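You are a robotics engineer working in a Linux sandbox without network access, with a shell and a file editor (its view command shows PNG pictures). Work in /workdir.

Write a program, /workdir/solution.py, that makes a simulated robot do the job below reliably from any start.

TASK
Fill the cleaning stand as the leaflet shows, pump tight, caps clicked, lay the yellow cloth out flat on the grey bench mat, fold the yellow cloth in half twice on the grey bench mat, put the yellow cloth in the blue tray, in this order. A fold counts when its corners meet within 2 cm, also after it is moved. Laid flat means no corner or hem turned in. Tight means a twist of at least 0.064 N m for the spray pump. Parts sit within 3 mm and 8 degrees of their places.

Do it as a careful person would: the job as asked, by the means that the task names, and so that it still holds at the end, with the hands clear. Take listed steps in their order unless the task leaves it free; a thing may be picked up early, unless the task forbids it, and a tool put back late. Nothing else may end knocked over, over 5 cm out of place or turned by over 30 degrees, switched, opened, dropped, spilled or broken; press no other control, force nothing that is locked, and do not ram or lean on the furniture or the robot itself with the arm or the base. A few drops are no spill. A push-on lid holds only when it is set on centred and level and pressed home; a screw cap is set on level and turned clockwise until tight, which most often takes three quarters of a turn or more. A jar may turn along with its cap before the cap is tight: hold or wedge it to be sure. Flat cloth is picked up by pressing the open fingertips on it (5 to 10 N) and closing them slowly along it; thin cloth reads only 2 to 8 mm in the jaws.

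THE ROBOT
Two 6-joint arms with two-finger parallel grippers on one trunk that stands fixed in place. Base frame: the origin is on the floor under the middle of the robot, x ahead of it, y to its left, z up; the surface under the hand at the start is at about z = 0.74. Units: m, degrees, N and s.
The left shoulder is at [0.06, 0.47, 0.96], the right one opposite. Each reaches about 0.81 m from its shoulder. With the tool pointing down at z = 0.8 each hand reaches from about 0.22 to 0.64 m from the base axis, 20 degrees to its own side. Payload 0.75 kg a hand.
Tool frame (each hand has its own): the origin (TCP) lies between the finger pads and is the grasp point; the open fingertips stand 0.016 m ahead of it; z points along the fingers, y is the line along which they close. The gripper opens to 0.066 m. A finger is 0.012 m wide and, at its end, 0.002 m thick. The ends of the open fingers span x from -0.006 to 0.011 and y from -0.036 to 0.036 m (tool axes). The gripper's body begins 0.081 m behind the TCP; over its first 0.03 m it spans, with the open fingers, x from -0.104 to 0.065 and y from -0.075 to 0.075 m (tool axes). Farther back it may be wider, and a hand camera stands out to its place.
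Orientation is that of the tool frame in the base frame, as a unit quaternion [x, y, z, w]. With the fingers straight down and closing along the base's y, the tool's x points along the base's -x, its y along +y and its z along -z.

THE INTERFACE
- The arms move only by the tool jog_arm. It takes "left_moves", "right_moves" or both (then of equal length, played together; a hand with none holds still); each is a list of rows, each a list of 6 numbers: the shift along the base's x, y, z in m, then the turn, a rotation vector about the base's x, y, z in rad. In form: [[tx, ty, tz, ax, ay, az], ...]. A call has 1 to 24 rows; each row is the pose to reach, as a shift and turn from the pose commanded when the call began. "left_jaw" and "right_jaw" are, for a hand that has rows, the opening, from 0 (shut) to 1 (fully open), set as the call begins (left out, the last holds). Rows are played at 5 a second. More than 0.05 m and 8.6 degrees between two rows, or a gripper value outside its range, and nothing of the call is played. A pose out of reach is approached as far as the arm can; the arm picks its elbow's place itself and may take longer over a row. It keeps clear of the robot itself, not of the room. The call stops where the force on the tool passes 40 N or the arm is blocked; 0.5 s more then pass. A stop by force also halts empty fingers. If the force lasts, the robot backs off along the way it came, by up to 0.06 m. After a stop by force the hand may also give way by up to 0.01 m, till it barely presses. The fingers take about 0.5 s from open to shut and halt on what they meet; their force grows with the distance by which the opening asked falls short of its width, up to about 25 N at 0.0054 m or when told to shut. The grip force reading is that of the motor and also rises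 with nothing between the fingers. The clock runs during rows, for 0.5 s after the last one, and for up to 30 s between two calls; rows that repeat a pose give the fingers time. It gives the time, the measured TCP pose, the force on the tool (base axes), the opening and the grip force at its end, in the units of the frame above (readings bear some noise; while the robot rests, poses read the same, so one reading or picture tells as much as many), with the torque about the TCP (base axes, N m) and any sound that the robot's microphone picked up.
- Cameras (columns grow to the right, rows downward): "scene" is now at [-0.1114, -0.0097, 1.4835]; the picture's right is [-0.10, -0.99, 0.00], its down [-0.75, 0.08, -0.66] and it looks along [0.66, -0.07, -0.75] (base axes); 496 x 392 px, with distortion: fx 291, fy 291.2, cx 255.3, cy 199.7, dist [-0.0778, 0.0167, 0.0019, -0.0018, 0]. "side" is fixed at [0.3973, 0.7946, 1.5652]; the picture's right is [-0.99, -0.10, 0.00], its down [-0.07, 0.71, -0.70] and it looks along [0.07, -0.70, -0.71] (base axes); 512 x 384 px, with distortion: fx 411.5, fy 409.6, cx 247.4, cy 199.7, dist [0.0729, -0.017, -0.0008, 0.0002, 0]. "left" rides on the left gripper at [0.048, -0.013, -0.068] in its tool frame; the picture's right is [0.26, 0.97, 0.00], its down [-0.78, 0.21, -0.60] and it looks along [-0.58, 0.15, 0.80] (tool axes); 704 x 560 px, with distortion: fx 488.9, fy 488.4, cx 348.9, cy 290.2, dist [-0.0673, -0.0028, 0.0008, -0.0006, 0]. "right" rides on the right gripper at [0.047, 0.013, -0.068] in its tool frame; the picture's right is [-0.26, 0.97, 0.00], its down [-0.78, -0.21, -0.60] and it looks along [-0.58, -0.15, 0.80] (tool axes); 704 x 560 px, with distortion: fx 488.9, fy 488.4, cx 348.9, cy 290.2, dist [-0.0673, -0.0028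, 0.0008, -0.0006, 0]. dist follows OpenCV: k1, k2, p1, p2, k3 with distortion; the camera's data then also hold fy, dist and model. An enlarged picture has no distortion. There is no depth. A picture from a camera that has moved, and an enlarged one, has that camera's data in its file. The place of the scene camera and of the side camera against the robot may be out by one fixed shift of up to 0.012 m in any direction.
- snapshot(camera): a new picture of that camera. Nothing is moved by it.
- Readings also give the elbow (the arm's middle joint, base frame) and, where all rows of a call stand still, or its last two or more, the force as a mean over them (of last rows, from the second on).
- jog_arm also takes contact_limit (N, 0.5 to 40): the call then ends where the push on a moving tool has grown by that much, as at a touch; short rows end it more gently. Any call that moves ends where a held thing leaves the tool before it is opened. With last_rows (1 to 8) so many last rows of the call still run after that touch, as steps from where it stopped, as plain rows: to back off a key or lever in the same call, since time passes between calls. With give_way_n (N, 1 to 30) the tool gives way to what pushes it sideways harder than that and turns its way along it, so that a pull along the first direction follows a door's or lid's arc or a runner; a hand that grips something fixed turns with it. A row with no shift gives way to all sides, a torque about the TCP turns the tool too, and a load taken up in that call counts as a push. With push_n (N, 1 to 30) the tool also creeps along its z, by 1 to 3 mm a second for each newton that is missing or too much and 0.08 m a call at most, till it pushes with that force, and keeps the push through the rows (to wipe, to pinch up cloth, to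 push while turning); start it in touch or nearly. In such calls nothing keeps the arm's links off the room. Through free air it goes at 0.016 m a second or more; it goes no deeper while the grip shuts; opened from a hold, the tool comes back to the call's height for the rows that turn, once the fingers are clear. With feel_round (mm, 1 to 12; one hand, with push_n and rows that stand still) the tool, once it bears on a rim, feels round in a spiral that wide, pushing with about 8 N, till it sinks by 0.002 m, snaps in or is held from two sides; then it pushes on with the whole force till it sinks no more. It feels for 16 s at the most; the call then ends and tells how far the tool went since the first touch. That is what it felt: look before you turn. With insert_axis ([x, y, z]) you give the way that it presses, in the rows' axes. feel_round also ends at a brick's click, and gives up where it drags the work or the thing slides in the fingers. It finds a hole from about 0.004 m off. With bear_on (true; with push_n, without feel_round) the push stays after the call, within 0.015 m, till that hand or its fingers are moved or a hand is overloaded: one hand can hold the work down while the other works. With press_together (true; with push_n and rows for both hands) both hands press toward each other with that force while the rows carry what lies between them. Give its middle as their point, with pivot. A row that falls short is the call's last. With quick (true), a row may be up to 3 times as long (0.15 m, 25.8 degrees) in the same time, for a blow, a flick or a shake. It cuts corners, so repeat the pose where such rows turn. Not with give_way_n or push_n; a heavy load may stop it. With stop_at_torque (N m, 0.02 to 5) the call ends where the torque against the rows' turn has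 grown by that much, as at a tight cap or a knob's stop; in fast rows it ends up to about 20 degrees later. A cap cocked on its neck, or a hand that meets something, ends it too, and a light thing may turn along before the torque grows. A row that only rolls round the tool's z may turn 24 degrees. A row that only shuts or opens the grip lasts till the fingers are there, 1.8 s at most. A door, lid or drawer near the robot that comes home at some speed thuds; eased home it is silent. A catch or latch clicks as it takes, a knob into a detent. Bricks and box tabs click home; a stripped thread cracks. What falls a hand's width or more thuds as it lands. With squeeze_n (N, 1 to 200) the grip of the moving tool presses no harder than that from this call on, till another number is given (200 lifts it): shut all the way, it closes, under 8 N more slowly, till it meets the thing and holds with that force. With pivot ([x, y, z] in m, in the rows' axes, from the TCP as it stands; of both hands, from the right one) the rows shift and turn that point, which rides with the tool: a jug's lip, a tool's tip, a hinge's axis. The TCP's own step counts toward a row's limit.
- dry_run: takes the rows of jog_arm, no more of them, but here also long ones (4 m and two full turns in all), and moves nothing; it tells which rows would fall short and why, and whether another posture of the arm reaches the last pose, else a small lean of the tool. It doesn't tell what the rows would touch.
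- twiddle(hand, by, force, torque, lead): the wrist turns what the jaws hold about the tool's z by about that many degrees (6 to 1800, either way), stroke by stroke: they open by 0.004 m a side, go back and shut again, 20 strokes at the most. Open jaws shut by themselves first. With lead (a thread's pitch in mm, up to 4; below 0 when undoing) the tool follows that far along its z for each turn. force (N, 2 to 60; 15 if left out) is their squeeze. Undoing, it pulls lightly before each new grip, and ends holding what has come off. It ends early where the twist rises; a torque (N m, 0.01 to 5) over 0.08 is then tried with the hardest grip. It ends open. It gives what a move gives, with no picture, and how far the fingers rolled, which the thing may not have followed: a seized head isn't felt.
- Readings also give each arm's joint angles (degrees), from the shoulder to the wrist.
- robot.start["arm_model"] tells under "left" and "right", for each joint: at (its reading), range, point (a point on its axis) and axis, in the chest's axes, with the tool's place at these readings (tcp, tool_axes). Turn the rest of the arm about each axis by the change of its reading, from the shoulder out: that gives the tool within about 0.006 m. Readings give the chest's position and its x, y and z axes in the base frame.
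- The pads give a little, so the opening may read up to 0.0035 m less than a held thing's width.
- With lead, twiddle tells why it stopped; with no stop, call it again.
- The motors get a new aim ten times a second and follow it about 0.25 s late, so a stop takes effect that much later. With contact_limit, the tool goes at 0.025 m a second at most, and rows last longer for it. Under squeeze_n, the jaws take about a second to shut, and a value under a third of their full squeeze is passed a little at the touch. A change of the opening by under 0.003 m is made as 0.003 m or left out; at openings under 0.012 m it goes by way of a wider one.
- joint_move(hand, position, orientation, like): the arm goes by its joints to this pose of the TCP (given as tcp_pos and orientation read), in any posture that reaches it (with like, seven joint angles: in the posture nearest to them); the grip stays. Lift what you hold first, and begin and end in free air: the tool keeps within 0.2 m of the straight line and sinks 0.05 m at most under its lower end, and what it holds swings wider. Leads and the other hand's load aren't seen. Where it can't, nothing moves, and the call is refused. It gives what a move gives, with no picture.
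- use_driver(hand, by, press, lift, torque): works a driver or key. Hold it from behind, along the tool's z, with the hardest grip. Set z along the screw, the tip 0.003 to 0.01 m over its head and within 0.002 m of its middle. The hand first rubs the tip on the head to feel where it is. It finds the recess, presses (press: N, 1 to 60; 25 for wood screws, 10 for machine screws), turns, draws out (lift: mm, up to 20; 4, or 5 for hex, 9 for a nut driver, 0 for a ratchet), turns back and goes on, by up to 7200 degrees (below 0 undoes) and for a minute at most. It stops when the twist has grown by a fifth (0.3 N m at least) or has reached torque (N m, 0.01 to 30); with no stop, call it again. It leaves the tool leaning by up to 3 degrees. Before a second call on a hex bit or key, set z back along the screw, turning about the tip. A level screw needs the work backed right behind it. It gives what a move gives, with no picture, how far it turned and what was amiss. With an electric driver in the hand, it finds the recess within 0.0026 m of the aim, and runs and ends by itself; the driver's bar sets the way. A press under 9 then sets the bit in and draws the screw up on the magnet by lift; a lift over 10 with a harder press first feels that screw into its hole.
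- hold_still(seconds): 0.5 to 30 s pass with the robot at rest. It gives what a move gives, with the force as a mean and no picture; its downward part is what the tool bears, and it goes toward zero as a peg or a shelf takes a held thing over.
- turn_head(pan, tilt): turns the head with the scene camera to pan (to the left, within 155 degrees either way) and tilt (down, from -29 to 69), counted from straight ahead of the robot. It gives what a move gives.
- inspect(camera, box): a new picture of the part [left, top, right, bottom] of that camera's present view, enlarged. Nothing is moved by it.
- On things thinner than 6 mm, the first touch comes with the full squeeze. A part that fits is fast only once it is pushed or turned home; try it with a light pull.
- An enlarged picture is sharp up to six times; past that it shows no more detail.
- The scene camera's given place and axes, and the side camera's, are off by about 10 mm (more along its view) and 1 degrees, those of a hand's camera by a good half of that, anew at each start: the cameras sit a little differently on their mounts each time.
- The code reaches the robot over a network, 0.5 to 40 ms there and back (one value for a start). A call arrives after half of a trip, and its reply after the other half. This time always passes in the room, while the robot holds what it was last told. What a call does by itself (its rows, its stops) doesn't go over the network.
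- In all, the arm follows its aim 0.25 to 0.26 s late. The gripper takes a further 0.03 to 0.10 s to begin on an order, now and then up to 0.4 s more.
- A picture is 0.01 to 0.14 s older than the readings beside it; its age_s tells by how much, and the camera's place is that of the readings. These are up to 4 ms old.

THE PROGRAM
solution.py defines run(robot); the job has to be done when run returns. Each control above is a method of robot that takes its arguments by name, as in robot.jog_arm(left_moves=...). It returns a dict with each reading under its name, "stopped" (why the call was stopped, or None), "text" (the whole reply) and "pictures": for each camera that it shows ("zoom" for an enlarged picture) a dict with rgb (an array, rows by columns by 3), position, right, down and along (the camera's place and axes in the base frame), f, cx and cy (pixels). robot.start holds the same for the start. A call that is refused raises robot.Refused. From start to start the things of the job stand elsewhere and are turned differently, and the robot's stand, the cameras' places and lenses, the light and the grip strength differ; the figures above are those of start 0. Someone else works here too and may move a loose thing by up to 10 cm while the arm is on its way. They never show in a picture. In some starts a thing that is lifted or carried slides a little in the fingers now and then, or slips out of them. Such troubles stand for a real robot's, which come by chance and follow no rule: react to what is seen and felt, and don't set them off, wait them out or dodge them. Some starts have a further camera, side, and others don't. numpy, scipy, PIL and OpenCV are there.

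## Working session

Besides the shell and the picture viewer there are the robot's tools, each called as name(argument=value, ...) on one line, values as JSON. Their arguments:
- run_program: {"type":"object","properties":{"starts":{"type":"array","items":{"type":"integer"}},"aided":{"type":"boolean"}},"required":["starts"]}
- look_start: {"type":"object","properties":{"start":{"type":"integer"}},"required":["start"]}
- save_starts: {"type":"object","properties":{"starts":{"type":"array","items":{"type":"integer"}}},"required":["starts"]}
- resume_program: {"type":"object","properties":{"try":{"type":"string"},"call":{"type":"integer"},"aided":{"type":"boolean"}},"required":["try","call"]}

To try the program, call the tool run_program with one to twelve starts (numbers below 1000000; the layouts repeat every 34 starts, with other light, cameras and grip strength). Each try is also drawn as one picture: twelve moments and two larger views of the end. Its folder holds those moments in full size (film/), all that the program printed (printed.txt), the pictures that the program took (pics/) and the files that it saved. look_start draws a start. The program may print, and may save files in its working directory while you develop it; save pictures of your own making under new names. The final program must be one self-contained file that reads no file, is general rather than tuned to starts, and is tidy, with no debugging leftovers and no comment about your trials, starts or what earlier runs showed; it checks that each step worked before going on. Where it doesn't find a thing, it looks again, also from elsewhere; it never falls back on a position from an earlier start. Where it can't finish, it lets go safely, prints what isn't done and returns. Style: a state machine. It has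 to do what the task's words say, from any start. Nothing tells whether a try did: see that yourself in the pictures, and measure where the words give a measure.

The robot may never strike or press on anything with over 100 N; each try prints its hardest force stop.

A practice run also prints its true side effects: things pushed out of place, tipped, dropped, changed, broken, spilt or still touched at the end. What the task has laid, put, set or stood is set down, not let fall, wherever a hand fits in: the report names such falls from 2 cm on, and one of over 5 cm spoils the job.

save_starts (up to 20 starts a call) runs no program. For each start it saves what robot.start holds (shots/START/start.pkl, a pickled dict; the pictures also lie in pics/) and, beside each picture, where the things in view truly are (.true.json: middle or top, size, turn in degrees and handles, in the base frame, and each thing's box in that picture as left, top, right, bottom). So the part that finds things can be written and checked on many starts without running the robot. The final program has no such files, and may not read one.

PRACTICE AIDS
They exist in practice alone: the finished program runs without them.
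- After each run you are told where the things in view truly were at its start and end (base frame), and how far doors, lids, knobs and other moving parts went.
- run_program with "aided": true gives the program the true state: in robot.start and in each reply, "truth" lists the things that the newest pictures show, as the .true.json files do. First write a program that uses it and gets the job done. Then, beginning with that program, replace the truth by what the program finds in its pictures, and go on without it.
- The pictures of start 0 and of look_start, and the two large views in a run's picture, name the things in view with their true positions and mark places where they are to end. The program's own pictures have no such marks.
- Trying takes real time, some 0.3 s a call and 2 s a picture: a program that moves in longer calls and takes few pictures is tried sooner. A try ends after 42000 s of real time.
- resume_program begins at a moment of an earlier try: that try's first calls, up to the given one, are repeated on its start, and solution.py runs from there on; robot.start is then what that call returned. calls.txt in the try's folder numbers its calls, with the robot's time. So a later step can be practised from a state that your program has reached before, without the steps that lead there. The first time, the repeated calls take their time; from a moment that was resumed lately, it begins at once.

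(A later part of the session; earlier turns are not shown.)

run_program(starts=[93,78,62,102,76,192,141,80,83], aided=true)

```text
start 93: the program ran to its end; ended at 683 s after 541 calls; force stops 2, the hardest at 40 N; side effects: none; picture: runs/017_start93/film.png
truly, at the start (base frame, m): spray bottle middle [0.342, -0.159, 0.781], turned -93.0 degrees; swab tube middle [0.397, 0.064, 0.778], turned -70.0 degrees; dust blower middle [0.541, 0.23, 0.799], turned 0.0 degrees; dust brush middle [0.319, 0.132, 0.799], turned -105.0 degrees; spray pump middle [0.452, -0.044, 0.753], turned 70.0 degrees; blue cap middle [0.345, 0.218, 0.751], turned -48.0 degrees; green cap middle [0.399, 0.187, 0.748], turned 96.0 degrees; yellow cloth middle [0.413, -0.23, 0.761], its own corners [[0.39, -0.146, 0.743], [0.443, -0.23, 0.743], [0.531, -0.309, 0.747], [0.296, -0.205, 0.746]], 25% lying open; grey bench mat top [0.595, -0.22, 0.74], turned -90.0 degrees; care tray top [0.445, -0.532, 0.744], turned -90.0 degrees; drilled block middle [0.311, 0.103, 0.772], turned -105.0 degrees; blue tray middle [0.445, -0.532, 0.751], turned -90.0 degrees; phone frame middle [0.345, 0.395, 0.756], turned -90.0 degrees; glass back middle [0.45, 0.395, 0.753], turned -90.0 degrees; large parts board middle [0.463, 0.395, 0.746], turned -90.0 degrees; leaflet middle [0.769, -0.058, 0.873], turned -85.0 degrees
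truly, at the end (base frame, m): spray bottle middle [0.549, 0.107, 0.786], turned 130.0 degrees; swab tube middle [0.549, 0.023, 0.783], turned -70.0 degrees; dust blower middle [0.55, -0.023, 0.804], turned -37.0 degrees; dust brush middle [0.549, 0.059, 0.8], turned -127.0 degrees; spray pump middle [0.549, 0.107, 0.803], turned 78.0 degrees; blue cap middle [0.549, 0.107, 0.841], turned -39.0 degrees; green cap middle [0.549, 0.023, 0.819], turned -120.0 degrees; yellow cloth middle [0.345, -0.175, 0.757], its own corners [[0.335, -0.078, 0.764], [0.347, -0.313, 0.743], [0.361, -0.066, 0.744], [0.296, -0.051, 0.757]], 32% lying open; grey bench mat top [0.595, -0.22, 0.74], turned -90.0 degrees; care tray top [0.445, -0.532, 0.744], turned -90.0 degrees; press bar middle [0.313, 0.645, 0.756], turned -90.0 degrees; thumb nut middle [0.385, 0.557, 0.751], turned -90.0 degrees; press parts board middle [0.353, 0.645, 0.746], turned -90.0 degrees; phone frame middle [0.345, 0.395, 0.756], turned -90.0 degrees; blue tray middle [0.445, -0.532, 0.751], turned -90.0 degrees; press pad middle [0.385, 0.707, 0.754], turned -90.0 degrees

start 78: the program ran to its end; ended at 618 s after 490 calls; force stops 0; side effects: none; picture: runs/017_start78/film.png
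truly, at the start (base frame, m): spray bottle middle [0.407, -0.151, 0.781], turned 90.0 degrees; swab tube middle [0.346, -0.009, 0.778], turned 175.0 degrees; dust blower middle [0.291, -0.055, 0.799], turned -78.0 degrees; dust brush middle [0.319, 0.206, 0.799], turned -103.0 degrees; spray pump middle [0.513, 0.239, 0.753], turned -179.0 degrees; blue cap middle [0.531, -0.099, 0.751], turned 111.0 degrees; green cap middle [0.401, 0.222, 0.748], turned 126.0 degrees; yellow cloth middle [0.481, -0.236, 0.761], its own corners [[0.46, -0.155, 0.743], [0.509, -0.239, 0.743], [0.593, -0.323, 0.751], [0.371, -0.202, 0.746]], 24% lying open; grey bench mat top [0.595, -0.17, 0.74], turned -90.0 degrees; care tray top [0.445, -0.482, 0.744], turned -90.0 degrees; drilled block middle [0.312, 0.176, 0.772], turned -103.0 degrees; blue tray middle [0.445, -0.482, 0.751], turned -90.0 degrees; leaflet middle [0.705, -0.081, 0.873], turned -90.0 degrees
truly, at the end (base frame, m): spray bottle middle [0.549, 0.157, 0.786], turned 23.0 degrees; swab tube middle [0.549, 0.073, 0.783], turned -114.0 degrees; dust blower middle [0.549, 0.027, 0.804], turned 138.0 degrees; dust brush middle [0.549, 0.11, 0.8], turned -114.0 degrees; spray pump middle [0.549, 0.157, 0.803], turned -8.0 degrees; blue cap middle [0.549, 0.157, 0.841], turned 98.0 degrees; green cap middle [0.549, 0.073, 0.819], turned 78.0 degrees; yellow cloth middle [0.439, -0.485, 0.756], its own corners [[0.522, -0.55, 0.757], [0.508, -0.551, 0.747], [0.52, -0.534, 0.771], [0.527, -0.536, 0.762]], 28% lying open; grey bench mat top [0.595, -0.17, 0.74], turned -90.0 degrees; care tray top [0.445, -0.482, 0.744], turned -90.0 degrees; press bar middle [0.313, 0.695, 0.756], turned -90.0 degrees; thumb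 nut middle [0.385, 0.607, 0.751], turned -90.0 degrees; phone frame middle [0.345, 0.445, 0.756], turned -90.0 degrees; press parts board middle [0.353, 0.695, 0.746], turned -90.0 degrees; blue tray middle [0.445, -0.482, 0.751], turned -90.0 degrees; press pad middle [0.385, 0.757, 0.754], turned -90.0 degrees

start 62: the program ran to its end; ended at 663 s after 494 calls; force stops 0; side effects: none; picture: runs/017_start62/film.png
truly, at the start (base frame, m): spray bottle middle [0.394, 0.102, 0.781], turned 34.0 degrees; swab tube middle [0.277, 0.028, 0.778], turned 76.0 degrees; dust blower middle [0.448, 0.259, 0.799], turned -24.0 degrees; dust brush middle [0.37, 0.294, 0.799], turned -90.0 degrees; spray pump middle [0.358, -0.053, 0.753], turned 177.0 degrees; blue cap middle [0.521, 0.022, 0.751], turned 102.0 degrees; green cap middle [0.318, 0.379, 0.748], turned -13.0 degrees; yellow cloth middle [0.53, -0.111, 0.76], its own corners [[0.494, -0.021, 0.743], [0.559, -0.106, 0.743], [0.658, -0.178, 0.744], [0.463, -0.088, 0.751]], 26% lying open; grey bench mat top [0.595, -0.07, 0.74], turned -90.0 degrees; care tray top [0.445, -0.382, 0.744], turned -90.0 degrees; drilled block middle [0.37, 0.264, 0.772], turned -90.0 degrees; blue tray middle [0.445, -0.382, 0.751], turned -90.0 degrees; leaflet middle [0.73, 0.111, 0.873], turned -102.0 degrees
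truly, at the end (base frame, m): spray bottle middle [0.549, 0.257, 0.786], turned -8.0 degrees; swab tube middle [0.549, 0.173, 0.783], turned 53.0 degrees; dust blower middle [0.548, 0.128, 0.804], turned 117.0 degrees; dust brush middle [0.549, 0.209, 0.8], turned -149.0 degrees; spray pump middle [0.549, 0.257, 0.803], turned -22.0 degrees; blue cap middle [0.549, 0.257, 0.841], turned 150.0 degrees; green cap middle [0.549, 0.173, 0.819], turned -57.0 degrees; yellow cloth middle [0.394, -0.069, 0.743], its own corners [[0.51, 0.092, 0.743], [0.564, -0.191, 0.743], [0.27, -0.233, 0.746], [0.221, 0.049, 0.749]], 99% lying open; grey bench mat top [0.595, -0.07, 0.74], turned -90.0 degrees; care tray top [0.445, -0.382, 0.744], turned -90.0 degrees; phone frame middle [0.345, 0.545, 0.756], turned -90.0 degrees; thumb nut middle [0.385, 0.707, 0.751], turned -90.0 degrees; glass back middle [0.45, 0.545, 0.753], turned -90.0 degrees; large parts board middle [0.463, 0.545, 0.746], turned -90.0 degrees; press bar middle [0.313, 0.795, 0.756], turned -90.0 degrees; blue tray middle [0.445, -0.382, 0.751], turned -90.0 degrees

start 102: the program ran to its end; ended at 525 s after 406 calls; force stops 1, the hardest at 40 N; side effects: none; picture: runs/017_start102/film.png
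truly, at the start (base frame, m): spray bottle middle [0.444, 0.331, 0.781], turned 1.0 degrees; swab tube middle [0.392, 0.038, 0.778], turned 0.0 degrees; dust blower middle [0.558, 0.402, 0.799], turned -60.0 degrees; dust brush middle [0.359, 0.371, 0.799], turned -86.0 degrees; spray pump middle [0.477, 0.188, 0.753], turned -121.0 degrees; blue cap middle [0.47, 0.114, 0.751], turned -141.0 degrees; green cap middle [0.431, 0.275, 0.748], turned 163.0 degrees; yellow cloth middle [0.461, -0.034, 0.759], its own corners [[0.427, 0.045, 0.743], [0.494, -0.033, 0.743], [0.574, -0.146, 0.743], [0.344, -0.047, 0.743]], 35% lying open; grey bench mat top [0.645, -0.02, 0.74], turned -90.0 degrees; care tray top [0.495, -0.332, 0.744], turned -90.0 degrees; drilled block middle [0.362, 0.341, 0.772], turned -86.0 degrees; blue tray middle [0.495, -0.332, 0.751], turned -90.0 degrees; leaflet middle [0.767, 0.221, 0.873], turned -102.0 degrees; phone frame middle [0.395, 0.595, 0.756], turned -90.0 degrees
truly, at the end (base frame, m): spray bottle middle [0.599, 0.306, 0.786], turned 0.0 degrees; swab tube middle [0.599, 0.223, 0.783], turned -35.0 degrees; dust blower middle [0.599, 0.177, 0.804], turned -12.0 degrees; dust brush middle [0.599, 0.259, 0.8], turned -158.0 degrees; spray pump middle [0.599, 0.306, 0.803], turned -159.0 degrees; blue cap middle [0.599, 0.306, 0.841], turned -112.0 degrees; green cap middle [0.599, 0.223, 0.819], turned 107.0 degrees; yellow cloth middle [0.484, -0.324, 0.756], its own corners [[0.539, -0.39, 0.773], [0.552, -0.395, 0.747], [0.569, -0.393, 0.755], [0.548, -0.397, 0.768]], 27% lying open; grey bench mat top [0.645, -0.02, 0.74], turned -90.0 degrees; care tray top [0.495, -0.332, 0.744], turned -90.0 degrees; phone frame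 middle [0.395, 0.595, 0.756], turned -90.0 degrees; drilled block middle [0.361, 0.341, 0.772], turned -85.0 degrees; glass back middle [0.5, 0.595, 0.753], turned -90.0 degrees; thumb nut middle [0.435, 0.757, 0.751], turned -90.0 degrees; large parts board middle [0.514, 0.595, 0.746], turned -90.0 degrees; press bar middle [0.363, 0.845, 0.756], turned -90.0 degrees

start 76: the program ran to its end; ended at 659 s after 484 calls; force stops 0; side effects: none; picture: runs/017_start76/film.png
truly, at the start (base frame, m): spray bottle middle [0.364, -0.03, 0.781], turned 83.0 degrees; swab tube middle [0.516, -0.089, 0.778], turned 148.0 degrees; dust blower middle [0.307, 0.033, 0.799], turned 104.0 degrees; dust brush middle [0.297, 0.297, 0.799], turned -105.0 degrees; spray pump middle [0.441, 0.132, 0.753], turned -107.0 degrees; blue cap middle [0.299, 0.101, 0.751], turned -134.0 degrees; green cap middle [0.368, 0.198, 0.748], turned -93.0 degrees; yellow cloth middle [0.477, -0.208, 0.758], its own corners [[0.453, -0.117, 0.743], [0.508, -0.197, 0.743], [0.59, -0.309, 0.753], [0.354, -0.204, 0.743]], 35% lying open; grey bench mat top [0.545, -0.12, 0.74], turned -90.0 degrees; care tray top [0.395, -0.432, 0.744], turned -90.0 degrees; blue tray middle [0.395, -0.432, 0.751], turned -90.0 degrees; drilled block middle [0.29, 0.268, 0.772], turned -105.0 degrees
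truly, at the end (base frame, m): spray bottle middle [0.499, 0.207, 0.786], turned -5.0 degrees; swab tube middle [0.499, 0.123, 0.783], turned -117.0 degrees; dust blower middle [0.423, 0.003, 0.764], turned -20.0 degrees; dust brush middle [0.499, 0.159, 0.8], turned -141.0 degrees; spray pump middle [0.499, 0.207, 0.803], turned 118.0 degrees; blue cap middle [0.499, 0.207, 0.841], turned -111.0 degrees; green cap middle [0.499, 0.123, 0.819], turned -121.0 degrees; yellow cloth middle [0.366, -0.193, 0.747], its own corners [[0.281, 0.007, 0.743], [0.264, -0.282, 0.743], [0.542, -0.32, 0.756], [0.258, -0.268, 0.749]], 52% lying open; grey bench mat top [0.545, -0.12, 0.74], turned -90.0 degrees; care tray top [0.395, -0.432, 0.744], turned -90.0 degrees; phone frame middle [0.295, 0.495, 0.756], turned -90.0 degrees; thumb nut middle [0.335, 0.657, 0.751], turned -90.0 degrees; glass back middle [0.4, 0.495, 0.753], turned -90.0 degrees; press bar middle [0.263, 0.745, 0.756], turned -90.0 degrees; large parts board middle [0.413, 0.495, 0.746], turned -90.0 degrees; blue tray middle [0.395, -0.432, 0.751], turned -90.0 degrees

start 192: the program ran to its end; ended at 711 s after 540 calls; force stops 1, the hardest at 40 N; side effects: none; picture: runs/017_start192/film.png
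truly, at the start (base frame, m): spray bottle middle [0.304, -0.086, 0.781], turned -49.0 degrees; swab tube middle [0.452, 0.152, 0.778], turned 22.0 degrees; dust blower middle [0.505, 0.26, 0.799], turned -105.0 degrees; dust brush middle [0.316, 0.128, 0.799], turned -70.0 degrees; spray pump middle [0.422, 0.252, 0.753], turned 156.0 degrees; blue cap middle [0.419, 0.029, 0.751], turned -70.0 degrees; green cap middle [0.448, 0.096, 0.748], turned -102.0 degrees; yellow cloth middle [0.44, -0.216, 0.762], its own corners [[0.405, -0.138, 0.743], [0.47, -0.212, 0.743], [0.561, -0.274, 0.743], [0.322, -0.213, 0.746]], 24% lying open; grey bench mat top [0.595, -0.17, 0.74], turned -90.0 degrees; care tray top [0.445, -0.482, 0.744], turned -90.0 degrees; drilled block middle [0.327, 0.1, 0.772], turned -70.0 degrees; leaflet middle [0.747, -0.007, 0.873], turned -111.0 degrees
truly, at the end (base frame, m): spray bottle middle [0.549, 0.157, 0.786], turned 165.0 degrees; swab tube middle [0.549, 0.073, 0.783], turned -144.0 degrees; dust blower middle [0.549, 0.026, 0.804], turned -142.0 degrees; dust brush middle [0.549, 0.109, 0.8], turned -105.0 degrees; spray pump middle [0.549, 0.157, 0.803], turned 74.0 degrees; blue cap middle [0.549, 0.157, 0.841], turned -49.0 degrees; green cap middle [0.549, 0.073, 0.819], turned -129.0 degrees; yellow cloth middle [0.442, -0.473, 0.756], its own corners [[0.509, -0.545, 0.747], [0.517, -0.545, 0.752], [0.518, -0.538, 0.76], [0.506, -0.535, 0.771]], 26% lying open; grey bench mat top [0.595, -0.17, 0.74], turned -90.0 degrees; care tray top [0.445, -0.482, 0.744], turned -90.0 degrees; press bar middle [0.313, 0.695, 0.756], turned -90.0 degrees; thumb nut middle [0.385, 0.607, 0.751], turned -90.0 degrees; phone frame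 middle [0.345, 0.445, 0.756], turned -90.0 degrees; press parts board middle [0.353, 0.695, 0.746], turned -90.0 degrees; blue tray middle [0.445, -0.482, 0.751], turned -90.0 degrees; press pad middle [0.385, 0.757, 0.754], turned -90.0 degrees

start 141: the program ran to its end; ended at 682 s after 423 calls; force stops 0; side effects: none; picture: runs/017_start141/film.png
truly, at the start (base frame, m): spray bottle middle [0.492, 0.138, 0.781], turned -24.0 degrees; swab tube middle [0.49, 0.33, 0.778], turned -118.0 degrees; dust blower middle [0.366, 0.1, 0.799], turned 122.0 degrees; dust brush middle [0.375, 0.348, 0.799], turned -60.0 degrees; spray pump middle [0.369, 0.214, 0.753], turned -164.0 degrees; blue cap middle [0.436, 0.428, 0.751], turned -172.0 degrees; green cap middle [0.289, -0.018, 0.748], turned 124.0 degrees; yellow cloth middle [0.54, -0.092, 0.759], its own corners [[0.506, 0.004, 0.743], [0.565, -0.082, 0.743], [0.663, -0.159, 0.743], [0.508, -0.087, 0.76]], 31% lying open; care tray top [0.445, -0.332, 0.744], turned -90.0 degrees; drilled block middle [0.39, 0.322, 0.772], turned -60.0 degrees; blue tray middle [0.445, -0.332, 0.751], turned -90.0 degrees; leaflet middle [0.687, 0.2, 0.873], turned -101.0 degrees
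truly, at the end (base frame, m): spray bottle middle [0.592, 0.426, 0.757], turned -137.0 degrees; swab tube middle [0.549, 0.223, 0.783], turned -177.0 degrees; dust blower middle [0.549, 0.178, 0.804], turned 74.0 degrees; dust brush middle [0.549, 0.259, 0.8], turned -84.0 degrees; spray pump middle [0.579, 0.438, 0.756], turned 43.0 degrees; blue cap middle [0.436, 0.428, 0.751], turned -172.0 degrees; green cap middle [0.549, 0.223, 0.819], turned 112.0 degrees; yellow cloth middle [0.427, -0.035, 0.745], its own corners [[0.287, -0.172, 0.744], [0.58, -0.174, 0.746], [0.548, 0.117, 0.743], [0.306, 0.116, 0.746]], 90% lying open; grey bench mat top [0.595, -0.02, 0.74], turned -90.0 degrees; care tray top [0.445, -0.332, 0.744], turned -90.0 degrees; phone frame middle [0.345, 0.595, 0.756], turned -90.0 degrees; glass back middle [0.45, 0.595, 0.753], turned -90.0 degrees; large parts board middle [0.463, 0.595, 0.746], turned -90.0 degrees; thumb nut middle [0.385, 0.757, 0.751], turned -90.0 degrees; blue tray middle [0.445, -0.332, 0.751], turned -90.0 degrees; drilled block middle [0.389, 0.322, 0.772], turned -60.0 degrees

start 80: the program ran to its end; ended at 667 s after 431 calls; force stops 0; side effects: none; picture: runs/017_start80/film.png
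truly, at the start (base frame, m): spray bottle middle [0.432, 0.164, 0.781], turned -13.0 degrees; swab tube middle [0.383, 0.247, 0.778], turned 16.0 degrees; dust blower middle [0.494, 0.398, 0.799], turned 65.0 degrees; dust brush middle [0.334, 0.392, 0.799], turned -93.0 degrees; spray pump middle [0.323, 0.472, 0.753], turned -172.0 degrees; blue cap middle [0.367, 0.027, 0.751], turned -52.0 degrees; green cap middle [0.313, 0.225, 0.748], turned 77.0 degrees; yellow cloth middle [0.511, -0.025, 0.757], its own corners [[0.452, 0.056, 0.743], [0.543, -0.018, 0.743], [0.647, -0.096, 0.743], [0.405, -0.099, 0.743]], 36% lying open; grey bench mat top [0.595, 0.03, 0.74], turned -90.0 degrees; care tray top [0.445, -0.282, 0.744], turned -90.0 degrees; drilled block middle [0.332, 0.362, 0.772], turned -93.0 degrees; leaflet middle [0.717, 0.182, 0.873], turned -80.0 degrees; blue tray middle [0.445, -0.282, 0.751], turned -90.0 degrees
truly, at the end (base frame, m): spray bottle middle [0.549, 0.357, 0.786], turned 35.0 degrees; swab tube middle [0.549, 0.273, 0.783], turned -44.0 degrees; dust blower middle [0.55, 0.227, 0.804], turned -8.0 degrees; dust brush middle [0.549, 0.309, 0.8], turned -128.0 degrees; spray pump middle [0.305, 0.501, 0.751], turned 106.0 degrees; blue cap middle [0.274, 0.026, 0.751], turned -39.0 degrees; green cap middle [0.549, 0.273, 0.819], turned 55.0 degrees; yellow cloth middle [0.412, -0.003, 0.744], its own corners [[0.288, 0.159, 0.744], [0.24, -0.114, 0.752], [0.529, -0.172, 0.743], [0.582, 0.117, 0.743]], 98% lying open; grey bench mat top [0.595, 0.03, 0.74], turned -90.0 degrees; care tray top [0.436, -0.284, 0.744], turned -87.0 degrees; phone frame middle [0.345, 0.645, 0.756], turned -90.0 degrees; drilled block middle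 [0.332, 0.362, 0.772], turned -93.0 degrees; glass back middle [0.45, 0.645, 0.753], turned -90.0 degrees; large parts board middle [0.463, 0.645, 0.746], turned -90.0 degrees; thumb nut middle [0.385, 0.807, 0.751], turned -90.0 degrees; blue tray middle [0.436, -0.284, 0.751], turned -87.0 degrees

start 83: the program ran to its end; ended at 526 s after 420 calls; force stops 1, the hardest at 40 N; side effects: none; picture: runs/017_start83/film.png
truly, at the start (base frame, m): spray bottle middle [0.466, 0.103, 0.781], turned 27.0 degrees; swab tube middle [0.468, 0.26, 0.778], turned 50.0 degrees; dust blower middle [0.358, 0.317, 0.799], turned -67.0 degrees; dust brush middle [0.312, 0.19, 0.799], turned -92.0 degrees; spray pump middle [0.332, 0.025, 0.753], turned -118.0 degrees; blue cap middle [0.442, 0.164, 0.751], turned 133.0 degrees; green cap middle [0.399, 0.049, 0.748], turned 65.0 degrees; yellow cloth middle [0.42, -0.142, 0.763], its own corners [[0.398, -0.06, 0.743], [0.448, -0.143, 0.743], [0.534, -0.228, 0.754], [0.303, -0.118, 0.752]], 24% lying open; grey bench mat top [0.595, -0.07, 0.74], turned -90.0 degrees; care tray top [0.445, -0.382, 0.744], turned -90.0 degrees; drilled block middle [0.311, 0.16, 0.772], turned -92.0 degrees; leaflet middle [0.728, 0.116, 0.873], turned -91.0 degrees; blue tray middle [0.445, -0.382, 0.751], turned -90.0 degrees; phone frame middle [0.345, 0.545, 0.756], turned -90.0 degrees; glass back middle [0.45, 0.545, 0.753], turned -90.0 degrees; large parts board middle [0.464, 0.545, 0.746], turned -90.0 degrees
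truly, at the end (base frame, m): spray bottle middle [0.549, 0.257, 0.786], turned -5.0 degrees; swab tube middle [0.549, 0.173, 0.783], turned -9.0 degrees; dust blower middle [0.549, 0.127, 0.804], turned 53.0 degrees; dust brush middle [0.549, 0.209, 0.8], turned -115.0 degrees; spray pump middle [0.549, 0.257, 0.803], turned 17.0 degrees; blue cap middle [0.549, 0.257, 0.841], turned 116.0 degrees; green cap middle [0.549, 0.173, 0.819], turned 61.0 degrees; yellow cloth middle [0.448, -0.375, 0.756], its own corners [[0.496, -0.431, 0.768], [0.514, -0.456, 0.747], [0.524, -0.454, 0.751], [0.522, -0.437, 0.77]], 27% lying open; grey bench mat top [0.595, -0.07, 0.74], turned -90.0 degrees; care tray top [0.445, -0.382, 0.744], turned -90.0 degrees; phone frame middle [0.345, 0.545, 0.756], turned -90.0 degrees; thumb nut middle [0.385, 0.707, 0.751], turned -90.0 degrees; glass back middle [0.45, 0.545, 0.753], turned -90.0 degrees; large parts board middle [0.464, 0.545, 0.746], turned -90.0 degrees; press bar middle [0.313, 0.795, 0.756], turned -90.0 degrees; blue tray middle [0.445, -0.382, 0.751], turned -90.0 degrees
```

```bash
cd /workdir/dev; python3 t_hist.py 017 | cut -c1-700; tail -qn1 ../runs/017_start*/notes.txt
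```

```text
102 |250 J0.35/.35 P|281 J0.97/.94 P|311 J1.0/.95 F1|347 J0.52/.48 F2|381 J0.27/.21 stow|406 J0.27/.22 The job is done. 525s TRAY 
141  !spray pump is not in i !rip on the spray pump  !rip on the spray pump  !rip on the spray pump  !rip on the spray pump  !rip on the spray pump  !rip on the spray pump |199 J0.31/.29 P|233 J0.37/.35 P|269 J0.4/.40 P|301 J0.87/.83 P|331 J0.92/.89 P|360 J0.88/.86 P|391 J0.98/.95 P|423 J0.9/.87 Not done: mount the spray pump 682s TRAY 
192  !spray pump is not wher|313 J0.24/.23 P|349 J0.33/.31 P|380 J0.79/.75 P|410 J0.85/.81 P|441 J1.0/.97 F1|477 J0.52/.48 F2|514 J0.27/.23 stow|540 J0.26/.22 The job is done. 711s TRAY 
62  !dust blower needs anot !dust blower does not s !dust blower needs anot !dust blower is not whe !dust blower does not s|398 J0.26/.25 P|430 J0.93/.89 P|462 J0.97/.94 P|494 J0.99/.95 Not done: lay the cloth out fl 663s TRAY 
76  !dust blower is not in  !rip on the dust blower !rip on the dust blower !rip on the dust blower !rip on the dust blower !rip on the dust blower !rip on the dust blower|281 J0.35/.33 P|319 J0.42/.40 P|347 J0.95/.90 P|377 J0.98/.93 P|406 J0.97/.92 D|424 J0.48/.45 P|453 J0.52/.48 P|484 J0.52/.48 Not done: mount the dust blowe 659s TRAY 
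78 |311 J0.24/.22 D|329 J0.5/.49 P|361 J0.77/.74 P|391 J1.0/.96 F1|430 J0.51/.48 F2|464 J0.28/.23 stow|490 J0.28/.22 The job is done. 618s TRAY 
80  !held thing left the to !held thing left the to !fingers did not close  !fingers did not close  !fingers did not close  !fingers did not close  !fingers did not close  !fingers did not close |218 J0.36/.35 P|249 J0.96/.92 P|279 J0.99/.93 F1|315 J0.44/.43 S|336 J0.37/.34 P|370 J0.36/.34 P|401 J0.69/.63 P|431 J0.98/.92 Not done: mount the spray pump 666s TRAY ['321:9']
83  !pump has slipped in th !green cap is not where|274 J0.24/.22 P|305 J1.0/.95 F1|342 J0.52/.47 F2 !se was out of reach.|358 J0.52/.45 F2|395 J0.27/.22 stow|420 J0.27/.22 The job is done. 526s TRAY 
93  !pump has slipped in th !pump has slipped in th|471 J0.25/.23 P|505 J0.42/.39 D|523 J0.36/.35 D|541 J0.32/.33 Not done: lay the cloth out fl 683s TRAY 
[406 525s] END wall 2142 cpu 28
[423 682s] END wall 3072 cpu 161
[540 711s] END wall 3138 cpu 41
[494 663s] END wall 2479 cpu 36
[484 659s] END wall 2977 cpu 66
[490 618s] END wall 2540 cpu 38
[431 666s] END wall 2989 cpu 94
[420 526s] END wall 2074 cpu 29
[541 683s] END wall 2398 cpu 33
```

```bash
cd /workdir/dev; cat > t_ev.py <<'E'
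"""fold geometry from events.pkl: t_ev.py RUN.."""
import sys,glob,pickle
from dv import *
np.set_printoptions(precision=0,suppress=True,linewidth=240)
def events(d):
    try: f=open(d+'/events.pkl','rb')
    except OSError: return []
    E=[]
    while True:
        try: E.append(pickle.load(f))
        except EOFError: return E
def folds(run):
    for d in sorted(glob.glob(f'/workdir/runs/{run}_start*')):
        cur=None
        for e in events(d):
            if e['tag']=='corners': cur=dict(dir=d.split('/')[-1],corners=e,ends=[],layers=e['folds'])
            elif cur is not None:
                if e['tag']=='ends': cur['ends'].append(e)
                else: cur[e['tag']]=e
                if e['tag']=='judge':
                    if 'folded' in cur: yield cur
                    cur=None
def spread(C): return length((C[:,None]-C[None])[...,:2]).max()*1e3
if __name__=='__main__':
  FF=[r for run in sys.argv[1:] for r in folds(run)]
  for r in FF:
    if r['layers']!=1: continue
    c0,cf,cj=r['corners']['C'],r['folded']['C'],r['judge']['C']; seen=r['corners']['data']
    H=[int(length((c0-c)[:,:2]).argmin()) for c in seen]; rest=[i for i in range(4) if i not in H]; Ly=[rest[int(length(c0[rest]-c0[i]).argmin())] for i in H]
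    bias=seen-c0[H]; bias[:,2]=0; ends=r['folded']['ends']; al=unit(ends[1]-ends[0]); way=np.cross(al,UP); F=np.array([al,way])*1e3
    f=lambda v:(v@F.T).ravel(); T=np.array([r['folded']['tips'][h][0] for h in HANDS]); fl=np.array([r['folded']['flap'][h] for h in HANDS])*1e3
    rel=(cj[H]-T+bias)@F.T; rel[:,0]+=fl[:,1]; rel[:,1]-=fl[:,0]
    st=''.join('HS'[int(r['taken']['C'][i][2]-r['taken']['tips'][h][0][2]>0.012)] for h,i in zip(HANDS,H))
    print(r['dir'][9:],r['judge']['n'],st,'F1 top-ly',f(cj[H]-cj[Ly]),'d',length((cj[H]-cj[Ly])[:,:2])*1e3,'sighterr',f(ends-r['ends'][-1]['C'][Ly]-bias),'lymv',f(r['ends'][-1]['C'][Ly]-r['ends'][0]['C'][Ly]),f(cf[Ly]-r['ends'][-1]['C'][Ly]),f(cj[Ly]-cf[Ly]),'c-tip',rel.ravel(),'flap',fl[:,0],'z',cj[H,2]*1e3-740)
  for r in FF:
    if r['layers']!=2: continue
    c0,cf,cj=r['corners']['C'],r['folded']['C'],r['judge']['C']; seen=r['corners']['data'][1]
    o=np.argsort(length((c0-seen)[:,:2])); O,I=sorted(o[:2],key=lambda i:c0[i,2]); B,T=sorted(o[2:],key=lambda i:c0[i,2])
    ends=r['folded']['ends']; al=unit(ends[1]-ends[0]); way=np.cross(UP,al); F=np.array([way,al])*1e3; f=lambda v:F@v
    bias=f(seen)-np.array([min(f(c0[O])[0],f(c0[I])[0]),max(f(c0[O])[1],f(c0[I])[1])]); cl=r['ends'][-1]['C']
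    serr=f(ends[1])-bias-np.maximum(f(cl[B]),f(cl[T])); tip=r['folded']['tips']['right'][0]; fl=np.array(r['folded']['flap']['right'])*1e3
    print(r['dir'][9:],r['judge']['n'],'F2 I-O0',f(c0[I]-c0[O]),'T-B0',f(c0[T]-c0[B]),'w',np.array(list(r['taken']['w'].values()))*1e3,'bias',bias,'sighterr',serr,'Bmv',f(cl[B]-r['ends'][0]['C'][B]),f(cf[B]-cl[B]),f(cj[B]-cf[B]),'after-B: T',f(cj[T]-cj[B]),'I',f(cj[I]-cj[B]),'O',f(cj[O]-cj[B]),'I,O-tip-flap',f(cj[I]-tip)+bias-[fl[0],-fl[1]],f(cj[O]-tip)+bias-[fl[0],-fl[1]],'max %.0f'%spread(cj))
E
python3 t_ev.py 017
```

```text
102 347 HS F1 top-ly [12.  7.  7. -8.] d [13. 11.] sighterr [ 2.  4.  1. -0.] lymv [ 0. -2.  1.  3.] [0. 0. 0. 0.] [-0.  1.  0.  0.] c-tip [ 1. -2. -0. -6.] flap [34. 35.] z [ 9. 11.]
192 477 HH F1 top-ly [13.  4.  3. -7.] d [14.  8.] sighterr [ 3. -0.  1. -5.] lymv [0. 0. 0. 0.] [0. 0. 0. 0.] [-0. -1.  0.  0.] c-tip [ 2. -2. -4. -0.] flap [36. 36.] z [14.  8.]
78 430 HS F1 top-ly [12. 10.  7. -1.] d [16.  7.] sighterr [-1. -0.  2.  0.] lymv [-0. -1.  0.  0.] [ 0.  0. -1.  1.] [0. 0. 0. 0.] c-tip [ 6.  6. -3.  2.] flap [35. 36.] z [15. 12.]
80 315 HH F1 top-ly [22. 14. 29. -1.] d [27. 29.] sighterr [ 2. 19. 23. 29.] lymv [ 1. -1.  3.  3.] [ 0.  0. -2. 10.] [ 0.  0. -0. -1.] c-tip [  5. -10.  -1. -17.] flap [35. 36.] z [28. 40.]
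83 342 HH F1 top-ly [ 7.  3.  3. -3.] d [8. 4.] sighterr [-0.  3.  0. -0.] lymv [0. 0. 0. 0.] [0. 0. 0. 0.] [0. 0. 0. 0.] c-tip [-0. -5. -4. -2.] flap [35. 35.] z [9. 9.]
102 381 F2 I-O0 [12.  6.] T-B0 [ 7. -8.] w [7. 4.] bias [ 5. -2.] sighterr [ 4. -7.] Bmv [-1.  0.] [18. -0.] [0. 0.] after-B: T [10. -7.] I [-6. -4.] O [-16. -13.] I,O-tip-flap [-2.  4.] [-13.  -5.] max 27
192 514 F2 I-O0 [13.  2.] T-B0 [ 2. -7.] w [7. 5.] bias [ 4. -1.] sighterr [  3. -18.] Bmv [-2.  1.] [ 9. -4.] [0. 0.] after-B: T [ 5. -7.] I [  6. -11.] O [ -3. -17.] I,O-tip-flap [2. 3.] [-7. -3.] max 17
78 464 F2 I-O0 [12. 10.] T-B0 [ 7. -2.] w [8. 3.] bias [-1.  2.] sighterr [  1. -15.] Bmv [0. 0.] [-1.  1.] [-1.  0.] after-B: T [ 9. -1.] I [ 17. -15.] O [ 10. -21.] I,O-tip-flap [2. 0.] [-5. -5.] max 23
83 395 F2 I-O0 [8. 2.] T-B0 [ 3. -3.] w [11.  4.] bias [-2.  0.] sighterr [  2. -13.] Bmv [0. 0.] [4. 1.] [0. 0.] after-B: T [ 4. -2.] I [  7. -15.] O [-19. -23.] I,O-tip-flap [ 1. -2.] [-25. -10.] max 31
```

```bash
cd /workdir/runs; f(){ grep -v "TRUE twist\|swept\|press \|SHAPE" $1/notes.txt | sed -n "$2" | sed 's/np.float64//g;s/array//g' | cut -c1-260; }; f 017_start141 1,45p
```

```text
[0 0s] STATE survey None
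[25 24s]   found [('blower', [-1.2, -1.5, 1.5]), (' brush', [-1.3, -0.5, 1.3]), ('en cap', [-2.0, -0.3, 0.9]), ('ue cap', [-0.9, -0.7, 1.3]), ('bottle', [-1.7, -0.7, 2.6]), ('y pump', [-1.5, -0.7, 2.2]), ('b tube', [-1.1, -0.4, 0.8])] missing set()
[25 24s] STATE choose None
[25 24s] STATE fetch spray bottle
[27 38s]   hover spray bottle 0.9152542372881356 [-0.74  0.02  0.86]
[28 40s]   at [0.45 0.75 1.57]
[29 42s]   width 31.9 33.6
[30 43s] STATE mount spray bottle
[33 46s]   sight 0.5269709543568465 0.9264367816091954 [ 0.95  0.07 -0.41] [-0.38 -0.31 -0.34]
[33 46s]   in hand 0.8897058823529411 [-1.26  0.07  0.53] 0.22432497838891796
[33 46s]   ranged [0.82 0.83] [ 0.29 -0.24  0.16]
[34 48s]   caught [-0.62  0.07 -2.2 ]
[35 49s]   in [-0.09 -0.09  1.35]
[39 52s]   mounted spray bottle 0.8858024691358025 [-0.29  0.13  1.22] 0.11772061593015125
[39 52s]   TRUE spray bottle ([0.55, 0.307, 0.786], 0, -61.0, [0.745, 0.827]) None
[39 52s] STATE choose spray bottle
[39 52s] STATE fetch spray pump
[41 56s]   hover spray pump 0.8634361233480177 [ 0.35  0.19 -1.63]
[42 58s]   at [-1.53  1.56  0.89]
[43 59s]   width 21.1 22.4
[44 60s] STATE mount spray pump
[47 65s]   base 0.8896551724137931
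[47 65s]   sight 0.8333333333333334 0.9030612244897959 [-0.19  0.    0.05] [ 0.4  -0.2   0.33]
[47 65s]   in hand 0.902834008097166 [-0.26 -0.17  3.5 ] 2.3735558613112597
[47 65s]   ranged [0.78 0.81] [-0.15  0.22 -0.04]
[48 67s]   caught [-0.81  0.62 -2.02]
[49 70s]   in [ 0.2   0.03 -0.64]
[53 72s]   mounted spray pump 0.8691275167785235 [-0.09 -0.47 -0.33] 0.40945403460805735
[53 72s]   TRUE spray pump ([0.549, 0.307, 0.809], 0, 69.0, [0.765, 0.853]) ([0.549, 0.307, 0.786], 0, -62.0, [0.745, 0.827])
[53 72s] STATE choose spray pump
[53 72s] STATE tighten spray pump
[55 76s]   hover spray pump 0.8441558441558441 [-0.7   0.93 -0.59]
[56 77s]   at [ 0.39 -0.13  2.4 ]
[57 79s]   width 21.1 22.4
[58 80s]   twisted 5 0.07 [-0.47  1.31 -4.31] [-10.7   4.    3.7] 0.0211
[60 82s]   twisted 10 0.04 [-2.01  1.54 -3.61] [-10.4   3.7   0.9] 0.0215
[62 83s]   twisted 15 0.11 [-3.53  2.12 -3.65] [-4.2 -0.3 -0.2] 0.0217
[64 85s]   twisted 20 0.12 [ 0.86  4.07 -4.26] [-1.  -3.3  3.2] 0.0217
[66 87s]   twisted 25 0.02 [ 5.67  1.78 -4.92] [-7.4 -1.   4.7] 0.0217
[68 88s]   twisted 30 0.06 [ 6.52 -2.75 -7.8 ] [ 8.5 -4.3 11.3] 0.0216
[70 90s]   twisted 35 0.10 [ 4.53 -4.02 -7.71] [12.  -3.7 -2. ] 0.0217
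[72 91s]   twisted 40 0.04 [ 1.53 -4.94 -7.25] [12.9 -2.9 -5.8] 0.0217
[74 92s]   twisted 42 0.00 [-1.57 -4.62 -7.31] [17.5 -2.8 -4.8] 0.0217
[80 96s]   mounted spray pump 0.777027027027027 [-0.14 -0.21 -2.86] 0.5952505905899534
[80 96s]   screwed False 2.861655026668797
```

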